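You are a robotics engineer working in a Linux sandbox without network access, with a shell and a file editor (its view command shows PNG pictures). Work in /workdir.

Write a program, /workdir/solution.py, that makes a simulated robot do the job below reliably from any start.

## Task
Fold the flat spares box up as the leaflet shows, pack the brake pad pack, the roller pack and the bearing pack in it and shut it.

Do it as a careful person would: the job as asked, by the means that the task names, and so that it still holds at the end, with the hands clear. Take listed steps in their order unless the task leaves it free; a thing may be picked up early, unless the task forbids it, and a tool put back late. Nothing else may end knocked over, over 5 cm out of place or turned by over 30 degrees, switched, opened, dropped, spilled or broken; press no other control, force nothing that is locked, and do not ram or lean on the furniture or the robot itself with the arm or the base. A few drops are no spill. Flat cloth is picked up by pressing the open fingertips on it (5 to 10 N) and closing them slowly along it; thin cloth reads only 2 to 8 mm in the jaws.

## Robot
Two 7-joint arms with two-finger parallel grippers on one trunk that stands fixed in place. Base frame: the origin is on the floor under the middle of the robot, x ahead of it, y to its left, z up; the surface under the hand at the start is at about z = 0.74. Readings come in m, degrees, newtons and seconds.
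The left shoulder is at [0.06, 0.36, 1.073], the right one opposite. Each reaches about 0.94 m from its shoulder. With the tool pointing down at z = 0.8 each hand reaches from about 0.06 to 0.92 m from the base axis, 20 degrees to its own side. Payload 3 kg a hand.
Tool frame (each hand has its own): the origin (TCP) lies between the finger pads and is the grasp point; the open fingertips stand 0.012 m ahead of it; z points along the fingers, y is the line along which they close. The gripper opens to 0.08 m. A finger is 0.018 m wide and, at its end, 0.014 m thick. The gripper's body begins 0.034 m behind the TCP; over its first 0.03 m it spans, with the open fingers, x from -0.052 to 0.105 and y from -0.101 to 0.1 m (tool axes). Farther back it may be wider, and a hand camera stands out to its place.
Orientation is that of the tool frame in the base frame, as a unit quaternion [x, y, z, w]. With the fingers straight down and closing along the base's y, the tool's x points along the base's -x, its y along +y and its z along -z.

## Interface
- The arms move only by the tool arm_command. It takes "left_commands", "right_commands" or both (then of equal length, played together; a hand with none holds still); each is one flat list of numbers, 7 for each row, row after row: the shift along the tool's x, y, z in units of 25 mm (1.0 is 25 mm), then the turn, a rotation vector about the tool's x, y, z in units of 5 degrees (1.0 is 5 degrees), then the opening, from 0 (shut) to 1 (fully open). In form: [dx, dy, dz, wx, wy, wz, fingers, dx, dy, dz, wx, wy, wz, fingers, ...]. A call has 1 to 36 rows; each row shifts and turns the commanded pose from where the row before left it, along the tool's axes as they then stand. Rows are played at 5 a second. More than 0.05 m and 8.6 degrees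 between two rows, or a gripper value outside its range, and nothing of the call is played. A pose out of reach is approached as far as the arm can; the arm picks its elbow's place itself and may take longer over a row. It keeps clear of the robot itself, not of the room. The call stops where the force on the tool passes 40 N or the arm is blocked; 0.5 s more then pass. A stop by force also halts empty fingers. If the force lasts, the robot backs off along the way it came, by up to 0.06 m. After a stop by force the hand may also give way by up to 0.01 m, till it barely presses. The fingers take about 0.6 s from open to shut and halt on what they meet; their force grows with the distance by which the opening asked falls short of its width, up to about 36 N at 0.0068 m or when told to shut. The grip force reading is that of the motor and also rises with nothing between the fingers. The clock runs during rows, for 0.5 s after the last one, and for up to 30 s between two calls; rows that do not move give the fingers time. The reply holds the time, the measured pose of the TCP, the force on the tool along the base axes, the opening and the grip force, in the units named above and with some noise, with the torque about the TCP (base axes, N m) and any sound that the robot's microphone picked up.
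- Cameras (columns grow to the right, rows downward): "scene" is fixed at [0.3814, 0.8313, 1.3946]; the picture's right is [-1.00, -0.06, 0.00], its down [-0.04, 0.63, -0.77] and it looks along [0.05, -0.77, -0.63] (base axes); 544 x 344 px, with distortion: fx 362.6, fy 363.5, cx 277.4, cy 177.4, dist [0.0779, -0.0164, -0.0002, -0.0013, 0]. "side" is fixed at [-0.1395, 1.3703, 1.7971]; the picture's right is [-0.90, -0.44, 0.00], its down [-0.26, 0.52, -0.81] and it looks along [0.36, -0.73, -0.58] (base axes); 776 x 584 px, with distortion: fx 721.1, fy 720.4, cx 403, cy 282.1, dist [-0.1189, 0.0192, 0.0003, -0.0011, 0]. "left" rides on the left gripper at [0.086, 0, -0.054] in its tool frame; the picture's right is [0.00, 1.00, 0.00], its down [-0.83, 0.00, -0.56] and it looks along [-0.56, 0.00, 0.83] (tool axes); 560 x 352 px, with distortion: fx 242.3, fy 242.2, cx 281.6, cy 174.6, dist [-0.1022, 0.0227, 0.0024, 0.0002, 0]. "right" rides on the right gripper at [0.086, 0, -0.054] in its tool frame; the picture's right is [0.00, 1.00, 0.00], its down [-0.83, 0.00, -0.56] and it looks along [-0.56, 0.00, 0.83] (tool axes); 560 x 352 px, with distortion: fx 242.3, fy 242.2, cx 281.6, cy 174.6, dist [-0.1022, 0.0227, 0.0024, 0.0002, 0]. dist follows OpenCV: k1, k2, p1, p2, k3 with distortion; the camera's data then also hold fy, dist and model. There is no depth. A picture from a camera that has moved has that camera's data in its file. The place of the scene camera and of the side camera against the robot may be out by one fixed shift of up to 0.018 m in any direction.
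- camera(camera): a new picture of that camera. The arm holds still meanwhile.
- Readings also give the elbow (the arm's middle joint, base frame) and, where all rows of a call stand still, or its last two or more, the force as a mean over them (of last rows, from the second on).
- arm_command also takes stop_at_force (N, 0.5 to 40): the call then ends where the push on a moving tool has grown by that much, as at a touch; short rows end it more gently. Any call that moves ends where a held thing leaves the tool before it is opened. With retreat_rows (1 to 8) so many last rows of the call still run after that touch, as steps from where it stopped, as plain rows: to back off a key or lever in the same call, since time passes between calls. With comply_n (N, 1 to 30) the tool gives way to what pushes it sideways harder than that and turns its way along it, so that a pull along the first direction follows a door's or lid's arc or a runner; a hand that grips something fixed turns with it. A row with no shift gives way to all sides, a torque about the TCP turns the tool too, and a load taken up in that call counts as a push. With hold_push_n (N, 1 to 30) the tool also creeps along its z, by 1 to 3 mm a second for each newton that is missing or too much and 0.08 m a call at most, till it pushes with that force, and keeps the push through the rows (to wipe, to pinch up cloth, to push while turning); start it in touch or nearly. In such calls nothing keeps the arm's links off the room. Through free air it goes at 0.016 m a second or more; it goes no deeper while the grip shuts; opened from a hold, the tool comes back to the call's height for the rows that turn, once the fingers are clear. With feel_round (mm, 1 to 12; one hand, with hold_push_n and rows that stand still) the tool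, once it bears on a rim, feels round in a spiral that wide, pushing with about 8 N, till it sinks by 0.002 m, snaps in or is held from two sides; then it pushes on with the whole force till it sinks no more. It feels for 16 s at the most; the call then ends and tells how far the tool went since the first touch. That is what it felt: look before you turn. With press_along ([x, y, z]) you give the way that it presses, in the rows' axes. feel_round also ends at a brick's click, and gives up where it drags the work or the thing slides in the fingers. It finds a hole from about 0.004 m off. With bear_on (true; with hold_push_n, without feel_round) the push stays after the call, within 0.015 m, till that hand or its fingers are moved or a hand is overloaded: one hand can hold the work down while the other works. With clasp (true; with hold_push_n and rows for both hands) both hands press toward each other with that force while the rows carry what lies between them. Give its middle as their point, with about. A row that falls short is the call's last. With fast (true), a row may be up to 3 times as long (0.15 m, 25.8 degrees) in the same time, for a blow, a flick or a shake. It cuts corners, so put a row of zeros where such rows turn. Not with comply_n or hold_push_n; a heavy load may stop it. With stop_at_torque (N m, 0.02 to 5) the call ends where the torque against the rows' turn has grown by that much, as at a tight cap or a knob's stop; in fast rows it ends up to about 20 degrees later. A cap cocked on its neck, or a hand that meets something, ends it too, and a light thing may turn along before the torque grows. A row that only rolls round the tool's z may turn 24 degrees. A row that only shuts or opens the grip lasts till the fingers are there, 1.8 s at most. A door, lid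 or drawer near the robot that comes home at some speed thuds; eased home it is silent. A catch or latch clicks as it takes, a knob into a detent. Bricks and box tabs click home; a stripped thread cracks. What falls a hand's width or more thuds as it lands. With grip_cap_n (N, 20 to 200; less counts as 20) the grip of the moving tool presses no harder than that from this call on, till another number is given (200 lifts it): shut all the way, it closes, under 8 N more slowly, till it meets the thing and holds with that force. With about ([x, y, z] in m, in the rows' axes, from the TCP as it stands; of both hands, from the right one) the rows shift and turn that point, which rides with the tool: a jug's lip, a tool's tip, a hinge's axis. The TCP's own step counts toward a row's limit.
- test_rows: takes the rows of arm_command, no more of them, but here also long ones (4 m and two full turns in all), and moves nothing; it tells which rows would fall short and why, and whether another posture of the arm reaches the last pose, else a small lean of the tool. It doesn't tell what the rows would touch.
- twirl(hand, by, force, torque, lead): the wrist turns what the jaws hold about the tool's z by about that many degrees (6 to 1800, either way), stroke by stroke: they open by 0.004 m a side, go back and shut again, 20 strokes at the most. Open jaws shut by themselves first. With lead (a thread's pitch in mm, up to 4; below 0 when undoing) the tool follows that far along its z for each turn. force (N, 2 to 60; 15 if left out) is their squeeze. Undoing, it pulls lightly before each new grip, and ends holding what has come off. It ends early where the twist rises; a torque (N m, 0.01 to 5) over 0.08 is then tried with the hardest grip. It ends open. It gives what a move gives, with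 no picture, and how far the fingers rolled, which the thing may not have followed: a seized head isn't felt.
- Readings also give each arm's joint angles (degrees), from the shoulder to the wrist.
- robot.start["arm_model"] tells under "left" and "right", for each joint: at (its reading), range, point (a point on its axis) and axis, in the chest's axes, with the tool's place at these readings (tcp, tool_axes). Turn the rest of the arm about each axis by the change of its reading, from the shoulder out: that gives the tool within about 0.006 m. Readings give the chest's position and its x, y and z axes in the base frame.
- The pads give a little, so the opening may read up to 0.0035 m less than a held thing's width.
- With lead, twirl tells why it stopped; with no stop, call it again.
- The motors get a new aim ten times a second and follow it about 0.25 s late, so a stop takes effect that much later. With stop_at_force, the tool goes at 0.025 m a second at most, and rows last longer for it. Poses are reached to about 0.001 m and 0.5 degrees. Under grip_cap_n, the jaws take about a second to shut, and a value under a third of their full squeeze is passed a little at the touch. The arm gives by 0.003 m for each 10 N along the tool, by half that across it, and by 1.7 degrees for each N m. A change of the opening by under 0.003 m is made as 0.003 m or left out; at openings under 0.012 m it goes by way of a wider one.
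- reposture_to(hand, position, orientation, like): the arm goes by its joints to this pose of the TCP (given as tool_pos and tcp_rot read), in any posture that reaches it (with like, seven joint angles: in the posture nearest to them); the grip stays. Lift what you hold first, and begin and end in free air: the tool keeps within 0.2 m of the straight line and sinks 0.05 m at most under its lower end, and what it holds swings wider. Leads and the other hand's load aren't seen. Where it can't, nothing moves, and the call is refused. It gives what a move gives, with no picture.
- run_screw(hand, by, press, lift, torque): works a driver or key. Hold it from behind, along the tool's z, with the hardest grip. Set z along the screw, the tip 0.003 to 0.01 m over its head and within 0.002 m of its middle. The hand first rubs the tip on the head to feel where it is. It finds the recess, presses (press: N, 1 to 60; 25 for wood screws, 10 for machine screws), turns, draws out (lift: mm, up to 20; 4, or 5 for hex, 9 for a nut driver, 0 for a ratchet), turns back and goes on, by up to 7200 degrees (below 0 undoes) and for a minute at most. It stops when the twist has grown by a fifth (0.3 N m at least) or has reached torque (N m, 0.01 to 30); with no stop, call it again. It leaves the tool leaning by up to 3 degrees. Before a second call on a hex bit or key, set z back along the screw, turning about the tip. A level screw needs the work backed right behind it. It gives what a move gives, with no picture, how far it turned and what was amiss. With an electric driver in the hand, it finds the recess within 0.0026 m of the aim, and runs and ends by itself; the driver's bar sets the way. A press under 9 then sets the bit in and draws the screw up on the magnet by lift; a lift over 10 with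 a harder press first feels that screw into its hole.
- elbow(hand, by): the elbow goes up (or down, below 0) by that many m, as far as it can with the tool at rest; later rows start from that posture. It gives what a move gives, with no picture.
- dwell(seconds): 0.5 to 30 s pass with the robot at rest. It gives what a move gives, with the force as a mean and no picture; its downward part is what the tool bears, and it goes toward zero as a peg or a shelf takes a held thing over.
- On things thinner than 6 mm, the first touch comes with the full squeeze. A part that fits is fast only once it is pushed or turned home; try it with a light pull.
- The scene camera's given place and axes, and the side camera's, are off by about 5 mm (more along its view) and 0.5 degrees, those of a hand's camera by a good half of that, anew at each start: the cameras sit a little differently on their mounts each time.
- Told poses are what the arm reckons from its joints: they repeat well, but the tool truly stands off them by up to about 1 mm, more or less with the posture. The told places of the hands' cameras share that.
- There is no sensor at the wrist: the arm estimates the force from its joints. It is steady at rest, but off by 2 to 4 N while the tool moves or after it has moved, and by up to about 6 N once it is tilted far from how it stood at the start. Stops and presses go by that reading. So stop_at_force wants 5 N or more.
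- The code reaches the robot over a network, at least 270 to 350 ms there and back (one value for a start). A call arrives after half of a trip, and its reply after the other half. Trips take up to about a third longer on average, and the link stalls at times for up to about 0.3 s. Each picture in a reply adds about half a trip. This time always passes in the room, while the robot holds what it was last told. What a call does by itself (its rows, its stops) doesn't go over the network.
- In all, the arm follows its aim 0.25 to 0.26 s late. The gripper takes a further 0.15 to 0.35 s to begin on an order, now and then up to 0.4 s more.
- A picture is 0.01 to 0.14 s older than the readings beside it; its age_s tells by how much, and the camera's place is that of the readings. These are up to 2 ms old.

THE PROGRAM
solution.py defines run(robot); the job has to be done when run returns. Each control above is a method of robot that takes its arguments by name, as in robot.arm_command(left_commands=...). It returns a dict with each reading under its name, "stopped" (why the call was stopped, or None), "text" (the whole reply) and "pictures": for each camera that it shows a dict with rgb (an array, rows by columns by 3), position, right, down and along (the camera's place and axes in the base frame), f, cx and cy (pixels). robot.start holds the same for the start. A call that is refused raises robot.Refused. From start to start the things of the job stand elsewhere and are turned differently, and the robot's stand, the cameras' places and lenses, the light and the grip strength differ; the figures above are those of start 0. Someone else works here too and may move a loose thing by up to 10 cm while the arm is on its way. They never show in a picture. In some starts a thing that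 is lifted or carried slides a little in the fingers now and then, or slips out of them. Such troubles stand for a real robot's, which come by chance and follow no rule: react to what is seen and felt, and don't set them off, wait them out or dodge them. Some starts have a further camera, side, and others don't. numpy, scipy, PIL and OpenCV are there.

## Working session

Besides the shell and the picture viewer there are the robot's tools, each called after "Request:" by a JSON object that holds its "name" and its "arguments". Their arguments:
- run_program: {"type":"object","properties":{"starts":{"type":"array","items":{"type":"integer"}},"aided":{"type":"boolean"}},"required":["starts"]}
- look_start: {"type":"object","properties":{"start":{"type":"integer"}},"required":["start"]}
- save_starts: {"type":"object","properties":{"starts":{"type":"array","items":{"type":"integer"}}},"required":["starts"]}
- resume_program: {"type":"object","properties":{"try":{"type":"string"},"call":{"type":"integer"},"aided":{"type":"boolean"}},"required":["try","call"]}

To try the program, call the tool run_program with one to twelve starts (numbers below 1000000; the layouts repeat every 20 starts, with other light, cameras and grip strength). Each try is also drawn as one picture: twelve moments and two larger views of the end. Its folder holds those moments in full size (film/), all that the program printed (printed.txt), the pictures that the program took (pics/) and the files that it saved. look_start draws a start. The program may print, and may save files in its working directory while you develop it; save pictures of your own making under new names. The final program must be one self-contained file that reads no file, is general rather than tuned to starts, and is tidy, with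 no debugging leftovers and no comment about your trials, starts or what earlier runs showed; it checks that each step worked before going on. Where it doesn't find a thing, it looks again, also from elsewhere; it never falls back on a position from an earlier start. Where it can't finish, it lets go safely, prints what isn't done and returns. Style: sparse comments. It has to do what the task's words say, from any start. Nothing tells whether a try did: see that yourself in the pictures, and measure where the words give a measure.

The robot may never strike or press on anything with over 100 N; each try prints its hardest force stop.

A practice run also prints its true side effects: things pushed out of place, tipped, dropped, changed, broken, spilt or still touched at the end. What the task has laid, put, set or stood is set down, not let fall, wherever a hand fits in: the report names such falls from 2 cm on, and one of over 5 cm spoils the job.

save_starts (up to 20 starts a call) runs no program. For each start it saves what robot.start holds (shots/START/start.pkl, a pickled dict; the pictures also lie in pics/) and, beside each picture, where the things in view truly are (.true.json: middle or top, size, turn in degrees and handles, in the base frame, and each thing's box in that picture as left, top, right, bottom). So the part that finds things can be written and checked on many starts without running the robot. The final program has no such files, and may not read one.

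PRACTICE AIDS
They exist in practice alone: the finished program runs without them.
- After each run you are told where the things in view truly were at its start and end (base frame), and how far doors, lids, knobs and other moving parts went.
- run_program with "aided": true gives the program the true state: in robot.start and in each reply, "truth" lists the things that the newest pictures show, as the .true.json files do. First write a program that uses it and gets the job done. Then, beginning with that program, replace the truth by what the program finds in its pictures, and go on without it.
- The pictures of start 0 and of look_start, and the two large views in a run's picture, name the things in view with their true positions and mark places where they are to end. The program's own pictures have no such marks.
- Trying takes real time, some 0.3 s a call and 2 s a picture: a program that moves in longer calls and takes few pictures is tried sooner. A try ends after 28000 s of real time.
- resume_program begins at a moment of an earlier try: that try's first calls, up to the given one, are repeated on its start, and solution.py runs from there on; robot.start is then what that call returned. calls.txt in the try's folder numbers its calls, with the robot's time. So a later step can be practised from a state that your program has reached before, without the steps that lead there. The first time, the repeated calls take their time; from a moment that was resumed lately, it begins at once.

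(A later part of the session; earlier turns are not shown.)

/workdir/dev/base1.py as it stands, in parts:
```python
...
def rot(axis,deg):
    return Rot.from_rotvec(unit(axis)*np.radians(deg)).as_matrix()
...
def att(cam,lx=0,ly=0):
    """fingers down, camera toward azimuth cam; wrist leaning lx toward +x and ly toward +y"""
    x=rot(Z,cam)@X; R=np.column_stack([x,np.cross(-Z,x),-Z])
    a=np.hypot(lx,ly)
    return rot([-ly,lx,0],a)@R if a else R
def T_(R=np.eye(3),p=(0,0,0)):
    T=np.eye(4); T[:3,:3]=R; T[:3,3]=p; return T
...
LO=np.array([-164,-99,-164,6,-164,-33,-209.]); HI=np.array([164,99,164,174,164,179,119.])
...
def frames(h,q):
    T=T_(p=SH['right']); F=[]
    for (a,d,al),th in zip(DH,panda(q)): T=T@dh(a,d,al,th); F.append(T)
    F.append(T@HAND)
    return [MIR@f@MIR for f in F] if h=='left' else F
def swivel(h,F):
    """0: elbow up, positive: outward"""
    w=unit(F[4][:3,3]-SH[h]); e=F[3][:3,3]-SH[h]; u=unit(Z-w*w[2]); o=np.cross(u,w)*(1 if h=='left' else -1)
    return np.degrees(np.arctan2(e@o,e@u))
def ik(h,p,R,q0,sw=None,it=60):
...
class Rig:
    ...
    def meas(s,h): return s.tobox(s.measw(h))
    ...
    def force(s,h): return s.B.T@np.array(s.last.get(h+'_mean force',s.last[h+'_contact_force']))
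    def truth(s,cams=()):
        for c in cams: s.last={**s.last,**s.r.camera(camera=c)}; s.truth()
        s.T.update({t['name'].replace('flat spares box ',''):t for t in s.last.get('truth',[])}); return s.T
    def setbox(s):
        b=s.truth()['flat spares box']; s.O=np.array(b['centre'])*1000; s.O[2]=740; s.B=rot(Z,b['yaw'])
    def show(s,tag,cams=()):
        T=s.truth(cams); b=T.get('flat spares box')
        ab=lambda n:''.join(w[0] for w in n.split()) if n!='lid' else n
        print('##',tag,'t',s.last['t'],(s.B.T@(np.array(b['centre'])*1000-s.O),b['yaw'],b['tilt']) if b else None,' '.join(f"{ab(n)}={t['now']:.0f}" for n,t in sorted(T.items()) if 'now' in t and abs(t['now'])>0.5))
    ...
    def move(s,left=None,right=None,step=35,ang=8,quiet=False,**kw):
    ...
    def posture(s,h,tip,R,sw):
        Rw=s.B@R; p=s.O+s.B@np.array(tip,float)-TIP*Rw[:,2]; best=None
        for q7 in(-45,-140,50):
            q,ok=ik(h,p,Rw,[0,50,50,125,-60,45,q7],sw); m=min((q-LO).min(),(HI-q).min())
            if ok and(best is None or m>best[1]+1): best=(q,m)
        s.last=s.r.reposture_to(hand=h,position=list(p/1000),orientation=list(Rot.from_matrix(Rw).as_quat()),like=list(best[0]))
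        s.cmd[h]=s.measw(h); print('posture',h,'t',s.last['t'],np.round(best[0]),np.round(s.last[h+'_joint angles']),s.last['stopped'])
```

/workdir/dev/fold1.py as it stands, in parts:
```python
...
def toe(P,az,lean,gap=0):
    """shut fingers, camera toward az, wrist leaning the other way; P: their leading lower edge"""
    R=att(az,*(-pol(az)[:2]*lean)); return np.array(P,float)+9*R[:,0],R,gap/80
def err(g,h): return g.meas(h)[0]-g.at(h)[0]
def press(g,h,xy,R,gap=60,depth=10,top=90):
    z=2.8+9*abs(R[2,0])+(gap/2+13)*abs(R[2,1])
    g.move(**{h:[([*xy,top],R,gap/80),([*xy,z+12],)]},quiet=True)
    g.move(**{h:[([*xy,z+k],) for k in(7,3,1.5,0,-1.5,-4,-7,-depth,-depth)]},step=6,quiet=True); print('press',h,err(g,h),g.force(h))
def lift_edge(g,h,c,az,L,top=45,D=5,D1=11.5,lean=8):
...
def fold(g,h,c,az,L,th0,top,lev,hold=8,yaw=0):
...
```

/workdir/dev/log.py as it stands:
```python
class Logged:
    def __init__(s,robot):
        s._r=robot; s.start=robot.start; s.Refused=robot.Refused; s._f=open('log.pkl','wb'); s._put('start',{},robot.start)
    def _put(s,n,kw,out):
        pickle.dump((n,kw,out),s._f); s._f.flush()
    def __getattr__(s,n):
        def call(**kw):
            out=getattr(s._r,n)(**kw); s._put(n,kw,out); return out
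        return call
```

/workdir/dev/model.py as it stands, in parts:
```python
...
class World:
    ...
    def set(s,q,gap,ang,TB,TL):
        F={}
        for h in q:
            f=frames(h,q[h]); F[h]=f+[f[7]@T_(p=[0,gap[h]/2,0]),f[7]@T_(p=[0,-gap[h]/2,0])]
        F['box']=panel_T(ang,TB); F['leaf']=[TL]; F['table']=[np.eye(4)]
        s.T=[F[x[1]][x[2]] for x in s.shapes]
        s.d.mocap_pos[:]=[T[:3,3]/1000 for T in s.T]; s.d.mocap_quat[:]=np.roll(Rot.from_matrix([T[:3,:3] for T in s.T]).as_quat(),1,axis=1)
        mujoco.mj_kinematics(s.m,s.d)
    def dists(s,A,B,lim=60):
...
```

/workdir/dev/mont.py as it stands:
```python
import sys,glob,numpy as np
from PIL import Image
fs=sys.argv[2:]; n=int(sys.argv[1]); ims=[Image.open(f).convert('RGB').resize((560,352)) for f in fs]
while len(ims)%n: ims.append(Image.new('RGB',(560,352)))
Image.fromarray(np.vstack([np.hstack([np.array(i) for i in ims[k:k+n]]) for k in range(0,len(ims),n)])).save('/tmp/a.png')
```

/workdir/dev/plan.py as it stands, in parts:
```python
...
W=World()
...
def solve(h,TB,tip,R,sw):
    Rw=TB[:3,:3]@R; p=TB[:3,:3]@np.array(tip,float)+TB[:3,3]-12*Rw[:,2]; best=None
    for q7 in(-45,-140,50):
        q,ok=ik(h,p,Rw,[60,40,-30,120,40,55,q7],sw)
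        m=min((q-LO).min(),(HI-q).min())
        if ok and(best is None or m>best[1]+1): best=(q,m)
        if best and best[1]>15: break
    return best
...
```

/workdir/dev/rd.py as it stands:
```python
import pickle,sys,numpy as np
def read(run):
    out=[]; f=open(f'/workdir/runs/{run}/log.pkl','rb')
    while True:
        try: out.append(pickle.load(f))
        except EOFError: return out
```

View /tmp/a.png

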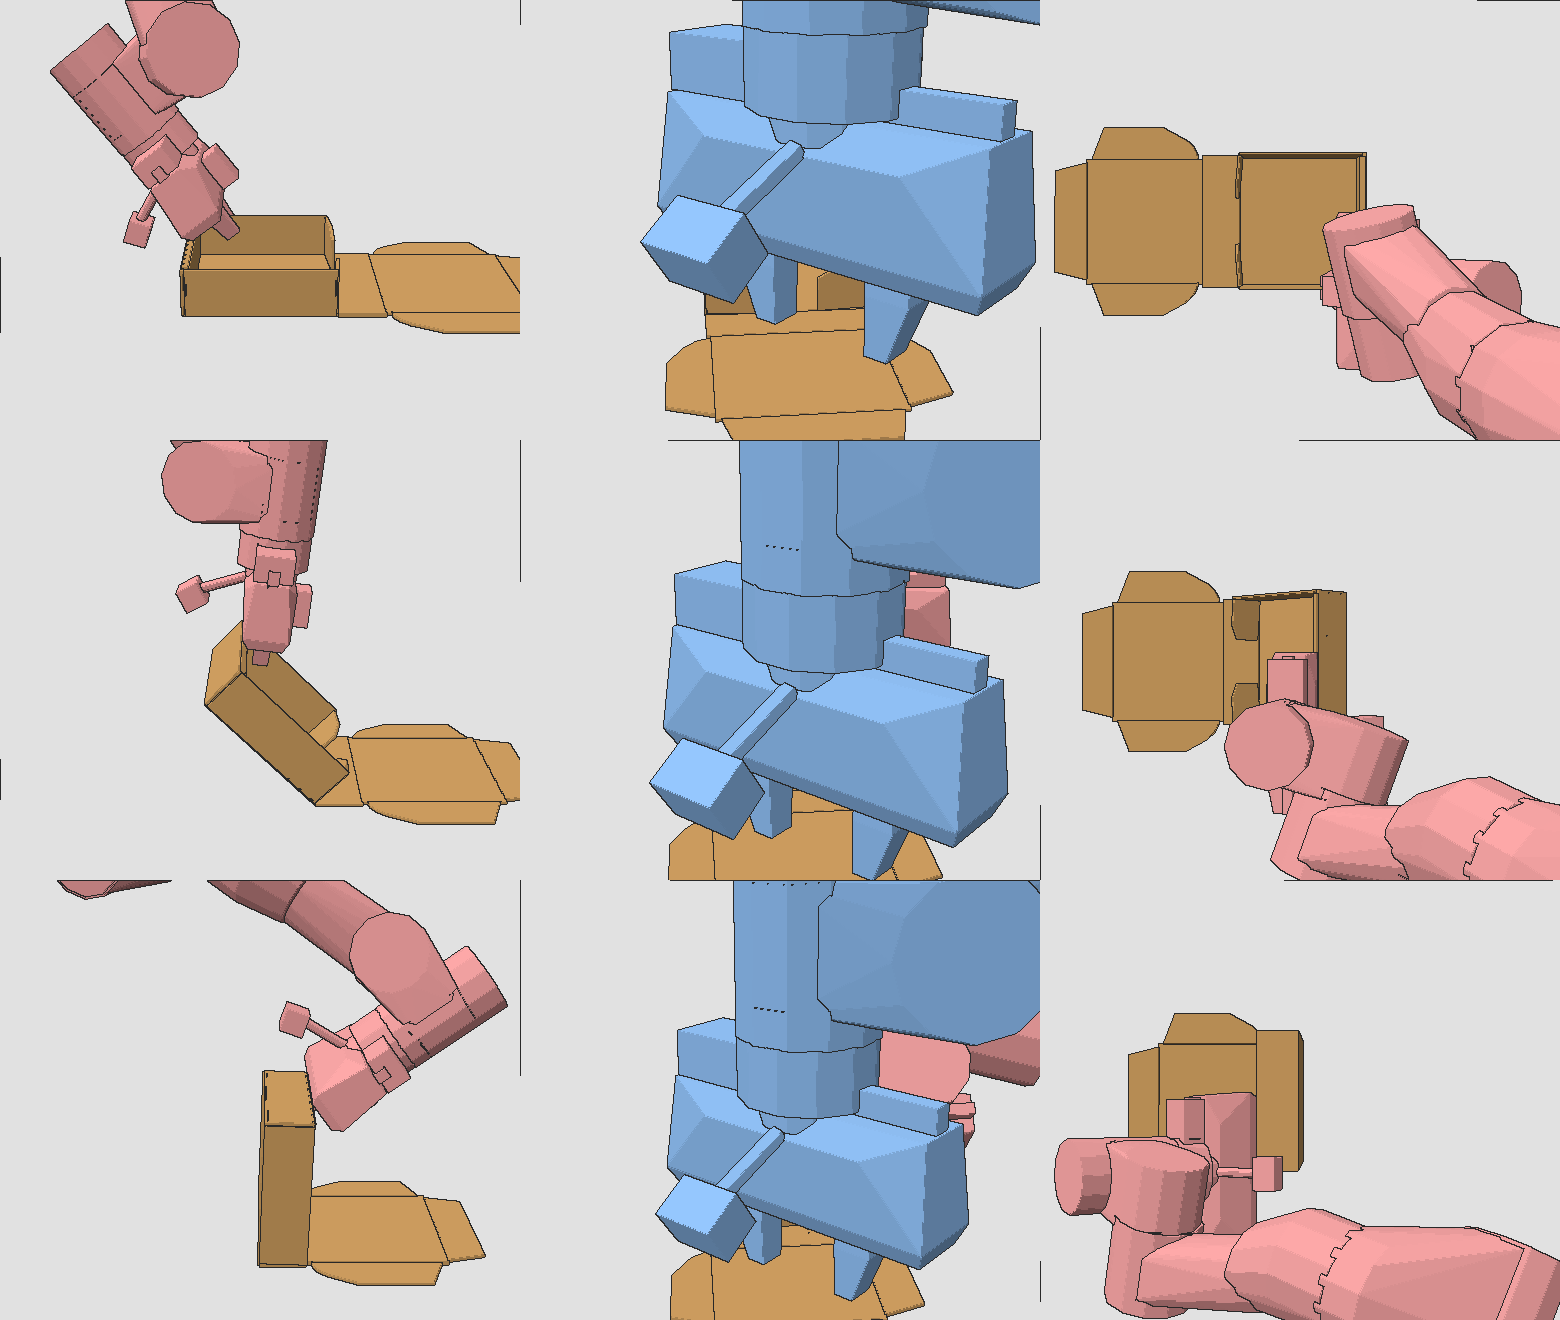

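```bash
cd /workdir; sed -n 1,30p runs/041_start2/calls.txt | tail -24 | head -12; cat > dev/fold3.py <<'EOF'
def tipped(th,y=-83.2,z=25):
    Q=rot(X,-th); c=np.array([0,86.5,1.4]); return c+Q@(np.array([0,y,z])-c),Q@att(-180)
def back(g):
    g.move(left=[(g.meas('left')[0]+[0,0,10],),([60,300,150],att(90),0)],right=[([0,-83.2,90],att(-180),0.4)],quiet=True); g.setbox()
    g.move(right=[tipped(0),(None,None,0),(None,),(None,),(None,)],quiet=True)
    d=g.B.T@np.array([0,-g.O[1],0]); g.move(right=[(tipped(0)[0]+Z*1,),(tipped(0)[0]+Z*1+d,),(tipped(0)[0]+d-Z*2,)],step=12,quiet=True); g.show('dragged',['left','right']); g.setbox()
    h='left'; L=262; o=Y; c=np.array([0,86.5,0]); lean=8; D=4
    at=lambda r,z,lean=lean:toe(c+o*r+Z*z,90,lean)
    g.move(**{h:[at(L+8,90),at(L+8,15),at(L+8,8),at(L+8,4)]},quiet=True); print(err(g,h))
    g.move(**{h:[at(L+8,-2),(None,)]},step=1.2,quiet=True); lev=err(g,h)[2]-2
    g.move(**{h:[at(L+8,lev-0.5),at(L,lev-0.5),at(L-D,lev-1.2),(None,)]},step=1.3,quiet=True); print(lev,err(g,h),g.force(h))
    def arc(th,back=0):
        r=L-np.interp(th,[0,3,30,50],[D,D+1.5,D+1.5,0]); s,k=np.sin(np.radians(th)),np.cos(np.radians(th))
        return at(r*k+back+np.interp(th,[50,90],[0,1.4]),lev+r*s-np.interp(th,[35,60],[0,16]),np.interp(th,[30,80],[8,0]))
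    g.move(**{h:[arc(t) for t in(0.5,1,2,3,4.5,6,8,10)]},quiet=True); g.show('10')
    g.move(**{h:[arc(t) for t in np.arange(13,46,3)]},quiet=True); g.show('45')
    g.move(**{h:[arc(t) for t in np.arange(48,97,4)]+[(None,)]},quiet=True); g.show('upright'); print(err(g,'left'),err(g,'right'))
    g.last=g.r.dwell(seconds=4)
    g.move(left=[arc(t,6) for t in np.linspace(88,35,9)]+[([100,420,220],)],quiet=True); g.show('set',['left','right'])
    th=g.truth()['back wall']['now']+2
    g.move(right=[tipped(t) for t in np.linspace(0,th,14)]+[(None,None,0.5),(None,),(None,),(None,),tipped(th,z=90)],quiet=True); g.show('laid',['left','right'])
    g.move(right=[([-60,100,260],att(-165))],quiet=True)
def setlid(g):
    b=g.truth()['lid']; a=np.array(b['axis']); g.B=rot(Z,np.degrees(np.arctan2(a[1],a[0]))); g.O=np.array(b['pivot'])*1000-g.B@[0,139.5,0]; g.O[2]=740
def wings(g,top=140):
    setlid(g); print(g.O)
    g.posture('left',[150,260,200],att(0,0,0),55); g.posture('right',[-60,215,220],att(-165,-10,0),40)
    press(g,'right',[-45,215],att(-165,-15,0)); setlid(g)
    lev=lift_edge(g,'left',[87.5,245],0,45.5); setlid(g); fold(g,'left',[87.5,245],0,45.5,g.truth()['right lid wing']['now']-4,top,lev)
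    g.move(right=[([-45,215,15],),([-150,235,90],att(180),0)],quiet=True); setlid(g)
    press(g,'left',[40,260],att(0,14,0)); setlid(g)
    lev=lift_edge(g,'right',[-87.5,235],180,45.5); setlid(g); fold(g,'right',[-87.5,235],180,45.5,g.truth()['left lid wing']['now']-4,top,lev,yaw=15)
    g.move(left=[([40,260,15],),([60,260,130],)],quiet=True); setlid(g); g.show('wings',['left','right','side'])
EOF
cat > /tmp/e.py <<'EOF'
def run(robot):
    g=Rig(Logged(robot)); g.show('start',['left','right','side']); g.setbox()
    g.cmd['left']=(g.cmd['left'][0]-[0,0,7.8],g.cmd['left'][1])
    back(g); wings(g)
EOF
cat dev/base1.py dev/log.py dev/fold1.py dev/fold2.py dev/fold3.py /tmp/e.py > solution.py
```

```text
7 15.1 s arm_command
8 17.7 s arm_command
9 20.3 s arm_command
10 22.4 s arm_command
11 26.0 s arm_command
12 29.8 s arm_command
13 32.0 s arm_command
14 39.0 s arm_command
15 47.8 s dwell
16 50.4 s arm_command
17 52.3 s arm_command
18 54.3 s arm_command
```

Request:
{"name": "resume_program", "arguments": {"try": "040_start2", "call": 97, "aided": true}}

```text
start 2: the program crashed; ended at 404 s after 42 calls; force stops 1, the hardest at 50 N; side effects: spares box lid is still touched; spares box flap is still touched; picture: runs/042_start2/film.png
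truly, at the start (base frame, m): flat spares box middle [0.449, 0.109, 0.741], turned -1.0 degrees; brake pad pack middle [0.438, -0.238, 0.75], turned -107.0 degrees; flat spares box inside top [0.449, 0.111, 0.743], turned -1.0 degrees; roller pack middle [0.619, -0.097, 0.75], turned -84.0 degrees; bearing pack middle [0.553, -0.288, 0.749], turned -136.0 degrees; leaflet middle [0.822, 0.07, 0.873], turned -86.0 degrees; flat spares box right side middle [0.568, 0.108, 0.741], turned to 0.0 degrees (shut 90.0, open 0.0); flat spares box right back ear middle [0.569, 0.221, 0.741], turned to 0.0 degrees (shut 90.0, open 0.0); flat spares box right front ear middle [0.566, -0.004, 0.741], turned to -0.0 degrees (shut 90.0, open 0.0); flat spares box right lid wing middle [0.559, 0.333, 0.741], turned to 0.0 degrees (shut 90.0, open 0.0); flat spares box inner wall middle [0.448, -0.063, 0.741], turned to -0.0 degrees (shut 90.0, open 0.0); flat spares box back wall middle [0.451, 0.223, 0.741], turned to -0.0 degrees (shut 90.0, open 0.0); flat spares box wall top middle [0.448, -0.034, 0.741], turned to -0.0 degrees (shut 90.0, open 0.0); flat spares box front wall middle [0.448, -0.004, 0.741], turned to -0.0 degrees (shut 90.0, open 0.0); flat spares box lid middle [0.452, 0.331, 0.741], turned to 0.0 degrees (shut 90.0, open 0.0); flat spares box left front ear middle [0.33, -0.002, 0.741], turned to -0.0 degrees (shut 90.0, open 0.0)
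truly, at the end (base frame, m): flat spares box middle [0.443, 0.002, 0.742], turned -1.0 degrees; brake pad pack middle [0.438, -0.238, 0.75], turned -107.0 degrees; roller pack middle [0.619, -0.097, 0.75], turned -84.0 degrees; bearing pack middle [0.553, -0.288, 0.749], turned -136.0 degrees; flat spares box left lid wing middle [0.339, 0.228, 0.742], turned to 1.4 degrees (shut 90.0, open 0.0); flat spares box lid middle [0.447, 0.223, 0.741], turned to 1.2 degrees (shut 90.0, open 0.0); flat spares box right lid wing middle [0.536, 0.225, 0.762], turned to 84.5 degrees (shut 90.0, open 0.0); flat spares box lid flap middle [0.448, 0.327, 0.742], turned to 0.6 degrees (shut 90.0, open 0.0); flat spares box back wall middle [0.445, 0.115, 0.742], turned to -1.6 degrees (shut 90.0, open 0.0); flat spares box right back ear middle [0.507, 0.089, 0.769], turned to 81.3 degrees (shut 90.0, open 0.0); flat spares box left back ear middle [0.382, 0.091, 0.769], turned to 80.3 degrees (shut 90.0, open 0.0); flat spares box left side middle [0.352, 0.003, 0.769], turned to 89.9 degrees (shut 90.0, open 0.0); flat spares box right side middle [0.535, 0.001, 0.769], turned to 89.9 degrees (shut 90.0, open 0.0); flat spares box inner wall middle [0.442, -0.078, 0.769], turned to 92.4 degrees (shut 90.0, open 0.0); flat spares box right front ear middle [0.504, -0.082, 0.768], turned to 89.6 degrees (shut 90.0, open 0.0); flat spares box front wall middle [0.442, -0.085, 0.768], turned to 89.5 degrees (shut 90.0, open 0.0)
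truly, parts that move: flat spares box right side turns from 90 (shut) to 0 (open) degrees: 0 at the start, 0 to 89.9 on the way, 89.9 at the end; flat spares box right back ear turns from 90 (shut) to 0 (open) degrees: 0 at the start, 0 to 81.4 on the way, 81.3 at the end; flat spares box right front ear turns from 90 (shut) to 0 (open) degrees: -0 at the start, -0 to 90 on the way, 89.6 at the end; flat spares box right lid wing turns from 90 (shut) to 0 (open) degrees: 0 at the start, 0 to 142.8 on the way, 84.5 at the end; flat spares box inner wall turns from 90 (shut) to 0 (open) degrees: -0 at the start, -0 to 93.1 on the way, 92.4 at the end; flat spares box back wall turns from 90 (shut) to 0 (open) degrees: -0 at the start, -1.6 to -0 on the way, -1.6 at the end; flat spares box wall top turns from 90 (shut) to 0 (open) degrees: -0 at the start, -0 to 87.5 on the way, 86.8 at the end; flat spares box front wall turns from 90 (shut) to 0 (open) degrees: -0 at the start, -0 to 90.4 on the way, 89.5 at the end
lbe=80 ls=90 lid=2 lf=1 rbe=81 rfe=90 rs=90 wt=88
## laid t 338.9 (array([0., 1., 2.]), 0.0, 0) fw=90 iw=92 lbe=80 lfe=90 ls=90 lid=3 lf=1 rbe=81 rfe=90 rs=90 wt=87
[450.    0.5 740. ]
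posture left t 345.1 [ -66.   54.   86.  121.  -59.   69. -131.] [ -65.   52.   86.  121.  -58.   68. -132.] None
posture right t 347.0 [  9.  44.  66. 100. -55.  66.  78.] [  9.  45.  66.  99. -55.  67.  78.] None
press right [0.9 1.1 8.3] [-2.2 -6.8 16.9]
lift left lev 0.5 2.811815384868737 1.5136343474387104 [13.2 -0.5  4. ] end 5.7
## top t 364.0 (array([-9. ,  2.5,  2. ]), 0.0, 0) bw=-2 fw=90 iw=92 lbe=80 lfe=90 ls=90 lid=1 lf=1 rbe=81 rfe=90 rlw=37 rs=90 wt=87
## set t 366.0 (array([-8. ,  1.5,  2. ]), -1.0, 0) bw=-2 fw=90 iw=92 lbe=80 lfe=90 ls=90 lid=1 lf=1 rbe=81 rfe=90 rlw=14 rs=90 wt=87
## top t 372.4 (array([ 0.4, -0.5,  2. ]), -1.0, 0) bw=-2 fw=90 iw=92 lbe=80 lfe=90 ls=90 lid=1 lf=1 rbe=81 rfe=90 rlw=142 rs=90 wt=87
[ 0.6 -0.1  1. ] [4.8 0.9 2. ]
## set t 383.9 (array([ 0.4, -0.5,  2. ]), -1.0, 0) bw=-2 fw=90 iw=92 lbe=80 lfe=90 ls=90 lid=1 lf=1 rbe=81 rfe=90 rlw=85 rs=90 wt=87
press left [-0.6 -0.5 10. ] [-9.5  7.4 33.3]
lift right lev -0.0 3.1226067910625943 1.4098106975635574 [-6.5 -3.9  6.2] end -3.4
## top t 401.8 (array([ 0.4, -0.5,  2. ]), -1.0, 0) bw=-2 fw=90 iw=92 lbe=80 lfe=90 ls=90 lid=1 lf=1 rbe=81 rfe=90 rlw=84 rs=90 wt=87
   >> stopped in row 6 (right hand): the force on the tool passed its limit at 50 N (the readings are from after the stop); the commanded pose is now the measured one [] {}
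Traceback (most recent call last):
  File "solution.py", line 315, in run
    back(g); wings(g)
             ~~~~~^^^
  File "solution.py", line 310, in wings
    lev=lift_edge(g,'right',[-87.5,235],180,45.5); setlid(g); fold(g,'right',[-87.5,235],180,45.5,g.truth()['left lid wing']['now']-4,top,lev,yaw=15)
  File "solution.py", line 148, in lift_edge
    g.move(**{h:[arc(top,L+6)]+[arc(t,L+7) for t in np.linspace(top,4,5)[1:]]},step=12,quiet=True); g.show('set')
    ~~~~~~^^^^^^^^^^^^^^^^^^^^^^^^^^^^^^^^^^^^^^^^^^^^^^^^^^^^^^^^^^^^^^^^^^^^^^^^^^^^^^^^^^^^^^^^
  File "solution.py", line 108, in move
    if 'stop_at_force' not in kw: raise RuntimeError('stopped')
                                  ^^^^^^^^^^^^^^^^^^^^^^^^^^^^^
RuntimeError: stopped
```

```bash
cd /workdir; head -14 runs/042_start2/printed.txt | cut -c1-200; sed -n 98,140p runs/042_start2/calls.txt | tr '\n' ';'; python3 dev/mont.py 3 runs/042_start2/film/0[5-9]*.png runs/042_start2/film/11*.png
```

```text
## start t 294.3 (array([450., 113., 742.]), 0.0, 0) fw=90 iw=92 lbe=80 rbe=81 rs=90 wt=87
## dragged t 306.1 (array([   0., -113.,    2.]), 0.0, 0) fw=90 iw=93 lbe=80 ls=90 rbe=81 rfe=90 rs=90 wt=87
[-0.8 -0.8 -1.3]
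0.5490412823111228 [-1.   2.8  1.3] [2.2 9.8 5.7]
## 10 t 317.5 (array([ 1., -2.,  1.]), 0.0, 0) fw=90 iw=93 lbe=80 ls=90 lid=7 lf=2 rbe=81 rfe=90 rs=90 wt=87
## 45 t 320.5 (array([1., 0., 2.]), 0.0, 0) fw=90 iw=93 lbe=80 ls=90 lid=2 lf=1 rbe=81 rfe=90 rs=90 wt=88
## upright t 324.1 (array([1., 0., 2.]), 0.0, 0) fw=90 iw=93 lbe=80 ls=90 lid=2 lf=1 rbe=81 rfe=90 rs=90 wt=88
[-1.2  0.8  1.2] [ 0.9 -0.   0.4]
## set t 332.7 (array([1., 0., 2.]), 0.0, 0) fw=90 iw=93 lbe=80 ls=90 lid=2 lf=1 rbe=81 rfe=90 rs=90 wt=88
## laid t 338.9 (array([0., 1., 2.]), 0.0, 0) fw=90 iw=92 lbe=80 lfe=90 ls=90 lid=3 lf=1 rbe=81 rfe=90 rs=90 wt=87
[450.    0.5 740. ]
posture left t 345.1 [ -66.   54.   86.  121.  -59.   69. -131.] [ -65.   52.   86.  121.  -58.   68. -132.] None
posture right t 347.0 [  9.  44.  66. 100. -55.  66.  78.] [  9.  45.  66.  99. -55.  67.  78.] None
press right [0.9 1.1 8.3] [-2.2 -6.8 16.9]
98 294.6 s camera;99 295.1 s camera;100 295.6 s camera;101 299.7 s arm_command;102 302.8 s arm_command;103 306.1 s arm_command;104 306.4 s camera;105 306.9 s camera;106 309.4 s arm_command;107 311.4 s arm_command;108 315.1 s arm_command;109 317.5 s arm_command;110 320.5 s arm_command;111 324.1 s arm_command;112 328.9 s dwell;113 332.7 s arm_command;114 333.0 s camera;115 333.5 s camera;116 338.9 s arm_command;117 339.3 s camera;118 339.7 s camera;119 342.3 s arm_command;120 345.1 s reposture_to;121 347.0 s reposture_to;122 349.2 s arm_command;123 351.8 s arm_command;124 354.5 s arm_command;125 356.5 s arm_command;126 360.1 s arm_command;127 364.0 s arm_command;128 366.0 s arm_command;129 372.4 s arm_command;130 381.2 s dwell;131 383.9 s arm_command;132 385.7 s arm_command;133 387.7 s arm_command;134 390.3 s arm_command;135 392.3 s arm_command;136 394.4 s arm_command;137 398.0 s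 arm_command;138 401.8 s arm_command;139 404.0 s arm_command;
```

View /tmp/a.png

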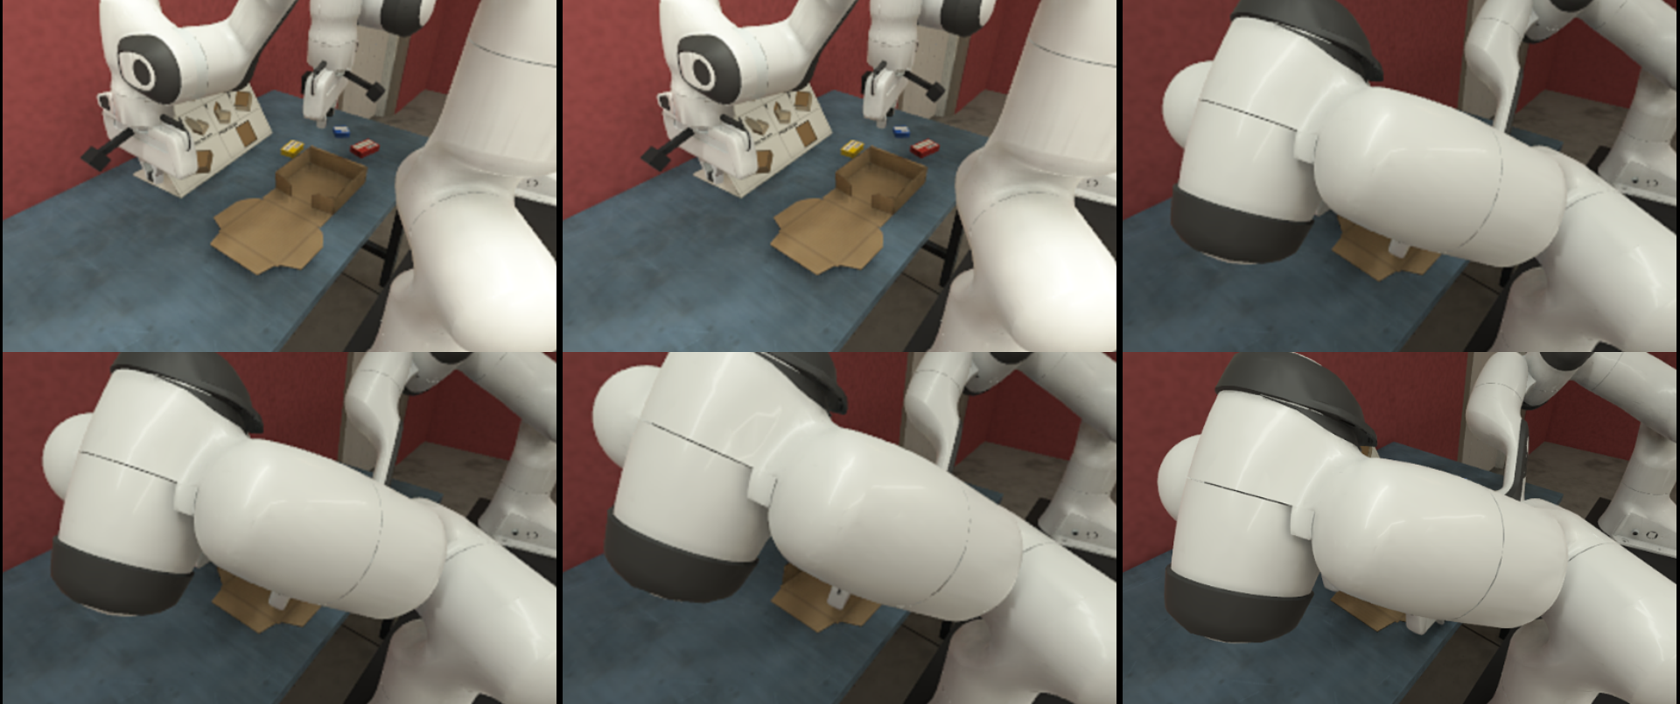

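```bash
cd /workdir; cat > dev/clr.py <<'EOF'
import sys; sys.path.insert(0,'/workdir/dev')
from plan import *
from rd import read
L=read(sys.argv[1]); lim=float(sys.argv[2]) if len(sys.argv)>2 else 25
for i,(n,kw,o) in enumerate(L):
    if 'left_joint angles' not in o: continue
    q={h:o[h+'_joint angles'] for h in('left','right')}
    W.set(q,{h:o[h+'_finger_gap']*1000 for h in q},{},T_(p=[0,0,-500]),T_(p=[2000,0,0]))
    d=W.dists('l','r',lim)
    if d: print(i,o['t'],d[:3],[round(swivel(h,frames(h,q[h]))) for h in q])
EOF
python3 dev/clr.py 042_start2; python3 dev/clr.py 037_start2
```

```text
30 364.0 [(22.9, 'l.w5', 'r.w6b'), (23.7, 'l.w5', 'r.l7')] [50, 41]
32 372.4 [(4.1, 'l.w5', 'r.w6b'), (5.1, 'l.w5', 'r.w6'), (18.3, 'l.plate', 'r.w6b')] [52, 40]
33 381.2 [(4.1, 'l.w5', 'r.w6b'), (5.1, 'l.w5', 'r.w6'), (18.3, 'l.plate', 'r.w6b')] [52, 40]
38 392.3 [(11.7, 'l.w5', 'r.w6b'), (12.7, 'l.w5', 'r.w6')] [53, 50]
39 394.4 [(11.5, 'l.w5', 'r.w6b'), (12.5, 'l.w5', 'r.w6'), (25.0, 'l.plate', 'r.w6b')] [53, 50]
40 398.0 [(2.4, 'l.w5', 'r.w6b'), (3.4, 'l.w5', 'r.w6'), (15.8, 'l.plate', 'r.w6b')] [53, 50]
41 401.8 [(2.5, 'l.w5', 'r.w6b'), (3.5, 'l.w5', 'r.w6'), (15.9, 'l.plate', 'r.w6b')] [53, 50]
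42 404.0 [(21.3, 'l.w5', 'r.w6b'), (22.2, 'l.w5', 'r.w6')] [53, 49]
26 86.3 [(24.1, 'l.w5', 'r.w6b')] [54, 43]
71 229.4 [(3.0, 'l.grip', 'r.block'), (10.7, 'l.cable', 'r.block')] [11, 58]
72 230.4 [(0.0, 'l.grip', 'r.block'), (11.1, 'l.cable', 'r.block'), (23.6, 'l.cable', 'r.body')] [11, 58]
73 235.2 [(0.0, 'l.grip', 'r.block'), (9.9, 'l.cable', 'r.block'), (23.3, 'l.cable', 'r.body')] [11, 58]
```

```bash
cd /workdir; cat > /tmp/p3.py <<'EOF'
import sys; sys.path.insert(0,'/workdir/dev')
from plan import *
import itertools
def pol(az): return rot(Z,az)@X
def toe(P,az,lean,side=0):
    R=att(az,*(-pol(az)[:2]*lean+pol(az+90)[:2]*side)); return np.array(P,float)+9*R[:,0],R
def pushes(c,az,L,top,yaw=0):
    o=pol(az); c=np.array([*c,0.]); a=np.radians(top)
    return [(toe(c+o*(L-5),az,8),0),(toe(c+(o+Z)*(L-11)*.707,az,8),45),(toe(c+o*2+Z*(L-10),az+yaw,-4),90),(toe(c+(o*np.cos(a)+Z*np.sin(a))*(L-11)+Z*3,az+yaw,-6),top)]
tray=dict(rs=90,ls=90,rbe=85,lbe=85,rfe=90,lfe=90,fw=90,wt=90,iw=90,bw=46)
def TBt(x,y,yaw,th=46):
    R=rot(X,-th); c=np.array([0,86.5,1.4]); return T_(rot(Z,yaw),[x,y,740]),T_(rot(Z,yaw),[x,y,740])@T_(R,c-R@c)
Q={}
def sol(h,TB,tip,R,sw,key):
    p=TB[:3,:3]@np.array(tip,float)+TB[:3,3]-12*(TB[:3,:3]@R)[:,2]
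    if key in Q:
        q,ok=ik(h,p,TB[:3,:3]@R,Q[key],sw,15)
        if ok: Q[key]=q; return q
    b=solve(h,TB,tip,R,sw)
    if b: Q[key]=b[0]; return b[0]
def ev(xc,yc,yaw,hp,push,swp,hold,swh,panel,ang):
    TB,TT=TBt(xc,yc,yaw); hh='left' if hp=='right' else 'right'; res=[]
    qh=sol(hh,TB,*hold,swh,(hh,'h',panel))
    if qh is None: return None
    for (p,R),th in push:
        qp=sol(hp,TB,p,R,swp,(hp,'p',panel))
        if qp is None: return None
        W.set({hh:qh,hp:qp},{hh:60,hp:0},{**tray,**ang,panel:th},TT,T_(rot(Z,-90),[xc+225+96,200,740]))
        a=W.dists('l','r',60); b=[d for d in W.dists('lr','B',15) if d[1][2:] not in('f1','f2')]; e=[d for d in W.dists('lr','E',30) if '.f' not in d[1]]
        res.append((a[0] if a else (60,),b[0] if b else (15,),e[0] if e else (30,),(round(min((q-LO).min() if 0 else min((q-LO).min(),(HI-q).min()) for q in(qh,qp))),)))
    return [min(r[k] for r in res) for k in range(4)]
if __name__=='__main__':
  for yc,yaw,swh,swp,lx,ly in itertools.product((0,-50),(0,),(20,55,75),(10,40),(14,22),(0,12)):
    print(yc,yaw,swh,swp,lx,ly,*[ev(xc,yc,yaw,'right',pushes((-87.5,225),180,45.5,140,15),swp,([45,255,3],att(0,lx,ly)),swh,'llw',{'rlw':85}) for xc in(400,)])
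EOF
python3 /tmp/p3.py
```

```text
0 0 20 10 14 0 [(0.0, 'l.plate', 'r.w6'), (8.1, 'l.body', 'B.rlw'), (30,), (32,)]
0 0 20 10 14 12 [(0.0, 'l.plate', 'r.w6'), (5.8, 'l.body', 'B.rlw'), (22.8, 'l.body', 'E.table'), (29,)]
0 0 20 10 22 0 [(0.0, 'l.w5', 'r.w6'), (0.0, 'l.body', 'B.rlw'), (20.3, 'l.cam', 'E.table'), (37,)]
0 0 20 10 22 12 [(15.8, 'l.w5', 'r.w6b'), (0.0, 'l.body', 'B.rlw'), (15.3, 'l.cam', 'E.table'), (34,)]
0 0 20 40 14 0 [(0.0, 'l.plate', 'r.w6'), (8.1, 'l.body', 'B.rlw'), (30,), (23,)]
0 0 20 40 14 12 [(0.0, 'l.plate', 'r.w6'), (5.8, 'l.body', 'B.rlw'), (22.8, 'l.body', 'E.table'), (23,)]
0 0 20 40 22 0 [(0.0, 'l.w5', 'r.w6'), (0.0, 'l.body', 'B.rlw'), (20.3, 'l.cam', 'E.table'), (23,)]
0 0 20 40 22 12 [(13.3, 'l.w5', 'r.w6'), (0.0, 'l.body', 'B.rlw'), (15.3, 'l.cam', 'E.table'), (23,)]
0 0 55 10 14 0 [(4.1, 'l.w5', 'r.w6b'), (8.1, 'l.body', 'B.rlw'), (30,), (36,)]
0 0 55 10 14 12 [(17.0, 'l.w5', 'r.w6b'), (5.9, 'l.body', 'B.rlw'), (22.8, 'l.body', 'E.table'), (34,)]
0 0 55 10 22 0 [(19.8, 'l.w5', 'r.w6b'), (0.0, 'l.body', 'B.rlw'), (20.3, 'l.cam', 'E.table'), (37,)]
0 0 55 10 22 12 [(31.2, 'l.w5', 'r.w6b'), (0.0, 'l.body', 'B.rlw'), (15.4, 'l.cam', 'E.table'), (37,)]
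0 0 55 40 14 0 [(3.4, 'l.w5', 'r.w6b'), (8.1, 'l.body', 'B.rlw'), (30,), (23,)]
0 0 55 40 14 12 [(18.0, 'l.w5', 'r.w6b'), (5.9, 'l.body', 'B.rlw'), (22.8, 'l.body', 'E.table'), (23,)]
0 0 55 40 22 0 [(20.4, 'l.w5', 'r.w6b'), (0.0, 'l.body', 'B.rlw'), (20.3, 'l.cam', 'E.table'), (23,)]
0 0 55 40 22 12 [(31.4, 'l.w5', 'r.w6b'), (0.0, 'l.body', 'B.rlw'), (15.4, 'l.cam', 'E.table'), (23,)]
0 0 75 10 14 0 [(8.5, 'l.w5', 'r.w6b'), (8.1, 'l.body', 'B.rlw'), (30,), (20,)]
0 0 75 10 14 12 [(25.0, 'l.w5', 'r.w6b'), (5.9, 'l.body', 'B.rlw'), (22.8, 'l.body', 'E.table'), (19,)]
0 0 75 10 22 0 [(28.1, 'l.w5', 'r.w6b'), (0.0, 'l.body', 'B.rlw'), (20.3, 'l.cam', 'E.table'), (19,)]
0 0 75 10 22 12 [(41.3, 'l.w5', 'r.w6b'), (0.0, 'l.body', 'B.rlw'), (15.3, 'l.cam', 'E.table'), (19,)]
0 0 75 40 14 0 [(8.4, 'l.w5', 'r.w6b'), (8.1, 'l.body', 'B.rlw'), (30,), (20,)]
0 0 75 40 14 12 [(25.0, 'l.w5', 'r.w6b'), (5.9, 'l.body', 'B.rlw'), (22.8, 'l.body', 'E.table'), (19,)]
0 0 75 40 22 0 [(28.1, 'l.w5', 'r.w6b'), (0.0, 'l.body', 'B.rlw'), (20.3, 'l.cam', 'E.table'), (19,)]
0 0 75 40 22 12 [(41.8, 'l.w5', 'r.w6b'), (0.0, 'l.body', 'B.rlw'), (15.3, 'l.cam', 'E.table'), (19,)]
-50 0 20 10 14 0 [(0.0, 'l.plate', 'r.w6'), (8.1, 'l.body', 'B.rlw'), (30,), (34,)]
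-50 0 20 10 14 12 [(0.0, 'l.plate', 'r.w6'), (5.8, 'l.body', 'B.rlw'), (22.8, 'l.body', 'E.table'), (30,)]
-50 0 20 10 22 0 [(0.0, 'l.w5', 'r.w6'), (0.0, 'l.body', 'B.rlw'), (20.3, 'l.cam', 'E.table'), (39,)]
-50 0 20 10 22 12 [(10.0, 'l.w5', 'r.w6b'), (0.0, 'l.body', 'B.rlw'), (15.3, 'l.cam', 'E.table'), (36,)]
-50 0 20 40 14 0 [(0.0, 'l.plate', 'r.w6'), (8.1, 'l.body', 'B.rlw'), (30,), (21,)]
-50 0 20 40 14 12 [(0.0, 'l.plate', 'r.w6'), (5.8, 'l.body', 'B.rlw'), (22.8, 'l.body', 'E.table'), (21,)]
-50 0 20 40 22 0 [(0.0, 'l.w5', 'r.w6'), (0.0, 'l.body', 'B.rlw'), (20.3, 'l.cam', 'E.table'), (21,)]
-50 0 20 40 22 12 [(10.3, 'l.w5', 'r.w6'), (0.0, 'l.body', 'B.rlw'), (15.3, 'l.cam', 'E.table'), (21,)]
-50 0 55 10 14 0 [(10.8, 'l.w5', 'r.w6b'), (8.1, 'l.body', 'B.rlw'), (30,), (38,)]
-50 0 55 10 14 12 [(26.0, 'l.w5', 'r.w6b'), (5.9, 'l.body', 'B.rlw'), (22.8, 'l.body', 'E.table'), (36,)]
-50 0 55 10 22 0 [(26.2, 'l.w5', 'r.w6b'), (0.0, 'l.body', 'B.rlw'), (20.3, 'l.cam', 'E.table'), (37,)]
-50 0 55 10 22 12 [(38.0, 'l.w5', 'r.w6b'), (0.0, 'l.body', 'B.rlw'), (15.3, 'l.cam', 'E.table'), (36,)]
-50 0 55 40 14 0 [(9.4, 'l.w5', 'r.w6b'), (8.1, 'l.body', 'B.rlw'), (30,), (21,)]
-50 0 55 40 14 12 [(25.8, 'l.w5', 'r.w6b'), (5.9, 'l.body', 'B.rlw'), (22.8, 'l.body', 'E.table'), (21,)]
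-50 0 55 40 22 0 [(26.1, 'l.w5', 'r.w6b'), (0.0, 'l.body', 'B.rlw'), (20.3, 'l.cam', 'E.table'), (21,)]
-50 0 55 40 22 12 [(38.1, 'l.w5', 'r.w6b'), (0.0, 'l.body', 'B.rlw'), (15.3, 'l.cam', 'E.table'), (21,)]
-50 0 75 10 14 0 [(15.3, 'l.w5', 'r.w6b'), (8.1, 'l.body', 'B.rlw'), (30,), (19,)]
-50 0 75 10 14 12 [(32.8, 'l.w5', 'r.w6b'), (5.9, 'l.body', 'B.rlw'), (22.8, 'l.body', 'E.table'), (19,)]
-50 0 75 10 22 0 [(34.5, 'l.w5', 'r.w6b'), (0.0, 'l.body', 'B.rlw'), (20.3, 'l.cam', 'E.table'), (18,)]
-50 0 75 10 22 12 [(47.7, 'l.block', 'r.block'), (0.0, 'l.body', 'B.rlw'), (15.3, 'l.cam', 'E.table'), (18,)]
-50 0 75 40 14 0 [(15.3, 'l.w5', 'r.w6b'), (8.1, 'l.body', 'B.rlw'), (30,), (19,)]
-50 0 75 40 14 12 [(32.6, 'l.w5', 'r.w6b'), (5.9, 'l.body', 'B.rlw'), (22.8, 'l.body', 'E.table'), (19,)]
-50 0 75 40 22 0 [(34.6, 'l.w5', 'r.w6b'), (0.0, 'l.body', 'B.rlw'), (20.3, 'l.cam', 'E.table'), (18,)]
-50 0 75 40 22 12 [(47.7, 'l.block', 'r.block'), (0.0, 'l.body', 'B.rlw'), (15.3, 'l.cam', 'E.table'), (18,)]
```

```bash
cd /workdir; cat > dev/fold3.py <<'EOF'
def tipped(th,y=-83.2,z=25):
    Q=rot(X,-th); c=np.array([0,86.5,1.4]); return c+Q@(np.array([0,y,z])-c),Q@att(-180)
def back(g):
    g.move(left=[(g.meas('left')[0]+[0,0,10],),([60,300,150],att(90),0)],right=[([0,-83.2,90],att(-180),0.4)],quiet=True); g.setbox()
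    g.move(right=[tipped(0),(None,None,0),(None,),(None,),(None,)],quiet=True)
    d=g.B.T@np.array([0,-40-g.O[1],0]); g.move(right=[(tipped(0)[0]+Z*1,),(tipped(0)[0]+Z*1+d,),(tipped(0)[0]+d,)],step=12,quiet=True); g.show('dragged',['left','right']); g.setbox()
    g.posture('left',[0,400,150],att(90,0,10),50)
    g.move(right=[tipped(t) for t in range(5,56,5)]+[(None,)]*10+[tipped(t) for t in range(50,-1,-5)],quiet=True); g.show('creased',['left']); print(err(g,'right'))
    th=g.truth()['back wall']['now']
    def arc(th,r,back=0):
        s,k=np.sin(np.radians(th)),np.cos(np.radians(th)); return toe([0,86.5+r*k+1.4*s+back,1.4+r*s-1.4*k],90,-25)
    g.move(left=[(arc(th-5,280)[0]+Z*40,),arc(th-5,280),arc(th-5,245)]+[arc(t,240) for t in np.linspace(th-3,45,8)],step=25,quiet=True); g.show('45')
    for a,b in((45,70),(70,90),(90,100)):
        g.move(left=[arc(t,np.interp(t,[45,70,90],[240,230,218])) for t in np.arange(a,b+1,5)],step=25,quiet=True); g.show(b); print(err(g,'left'),err(g,'right'),g.last['left_joint angles'])
    g.last=g.r.dwell(seconds=4)
    g.move(left=[arc(t,240,6) for t in np.linspace(88,35,9)]+[arc(35,290),([100,420,220],att(90))],quiet=True); g.show('set',['left','right'])
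    th=g.truth()['back wall']['now']+g.truth()['lid']['now']+2
    g.move(right=[tipped(t) for t in np.linspace(0,th,14)]+[(None,None,0.5),(None,),(None,),(None,),tipped(th,z=90)],quiet=True); g.show('laid',['left','right'])
    g.move(right=[([-60,100,260],att(-165))],quiet=True)
def setlid(g):
    b=g.truth()['lid']; a=np.array(b['axis']); g.B=rot(Z,np.degrees(np.arctan2(a[1],a[0]))); g.O=np.array(b['pivot'])*1000-g.B@[0,139.5,0]; g.O[2]=740
def wings(g,top=140):
    setlid(g); print(g.O)
    g.posture('left',[60,290,200],att(0,0,0),60); g.posture('right',[-160,215,220],att(-170,0,0),30)
    press(g,'left',[45,255],att(0,20,12)); setlid(g)
    lev=lift_edge(g,'right',[-87.5,225],180,45.5); setlid(g); fold(g,'right',[-87.5,225],180,45.5,g.truth()['left lid wing']['now']-4,top,lev,yaw=15)
    g.move(left=[([45,255,25],),([150,260,90],att(0),0)],quiet=True); setlid(g)
    press(g,'right',[-42,215],att(-165,-14,-12)); setlid(g)
    lev=lift_edge(g,'left',[87.5,255],0,45.5); setlid(g); fold(g,'left',[87.5,255],0,45.5,g.truth()['right lid wing']['now']-4,top,lev)
    g.move(right=[([-42,215,25],),([-42,215,130],)],quiet=True); setlid(g); g.show('wings',['left','right','side'])
EOF
cat dev/base1.py dev/log.py dev/fold1.py dev/fold2.py dev/fold3.py /tmp/e.py > solution.py
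```

```text
(no output)
```

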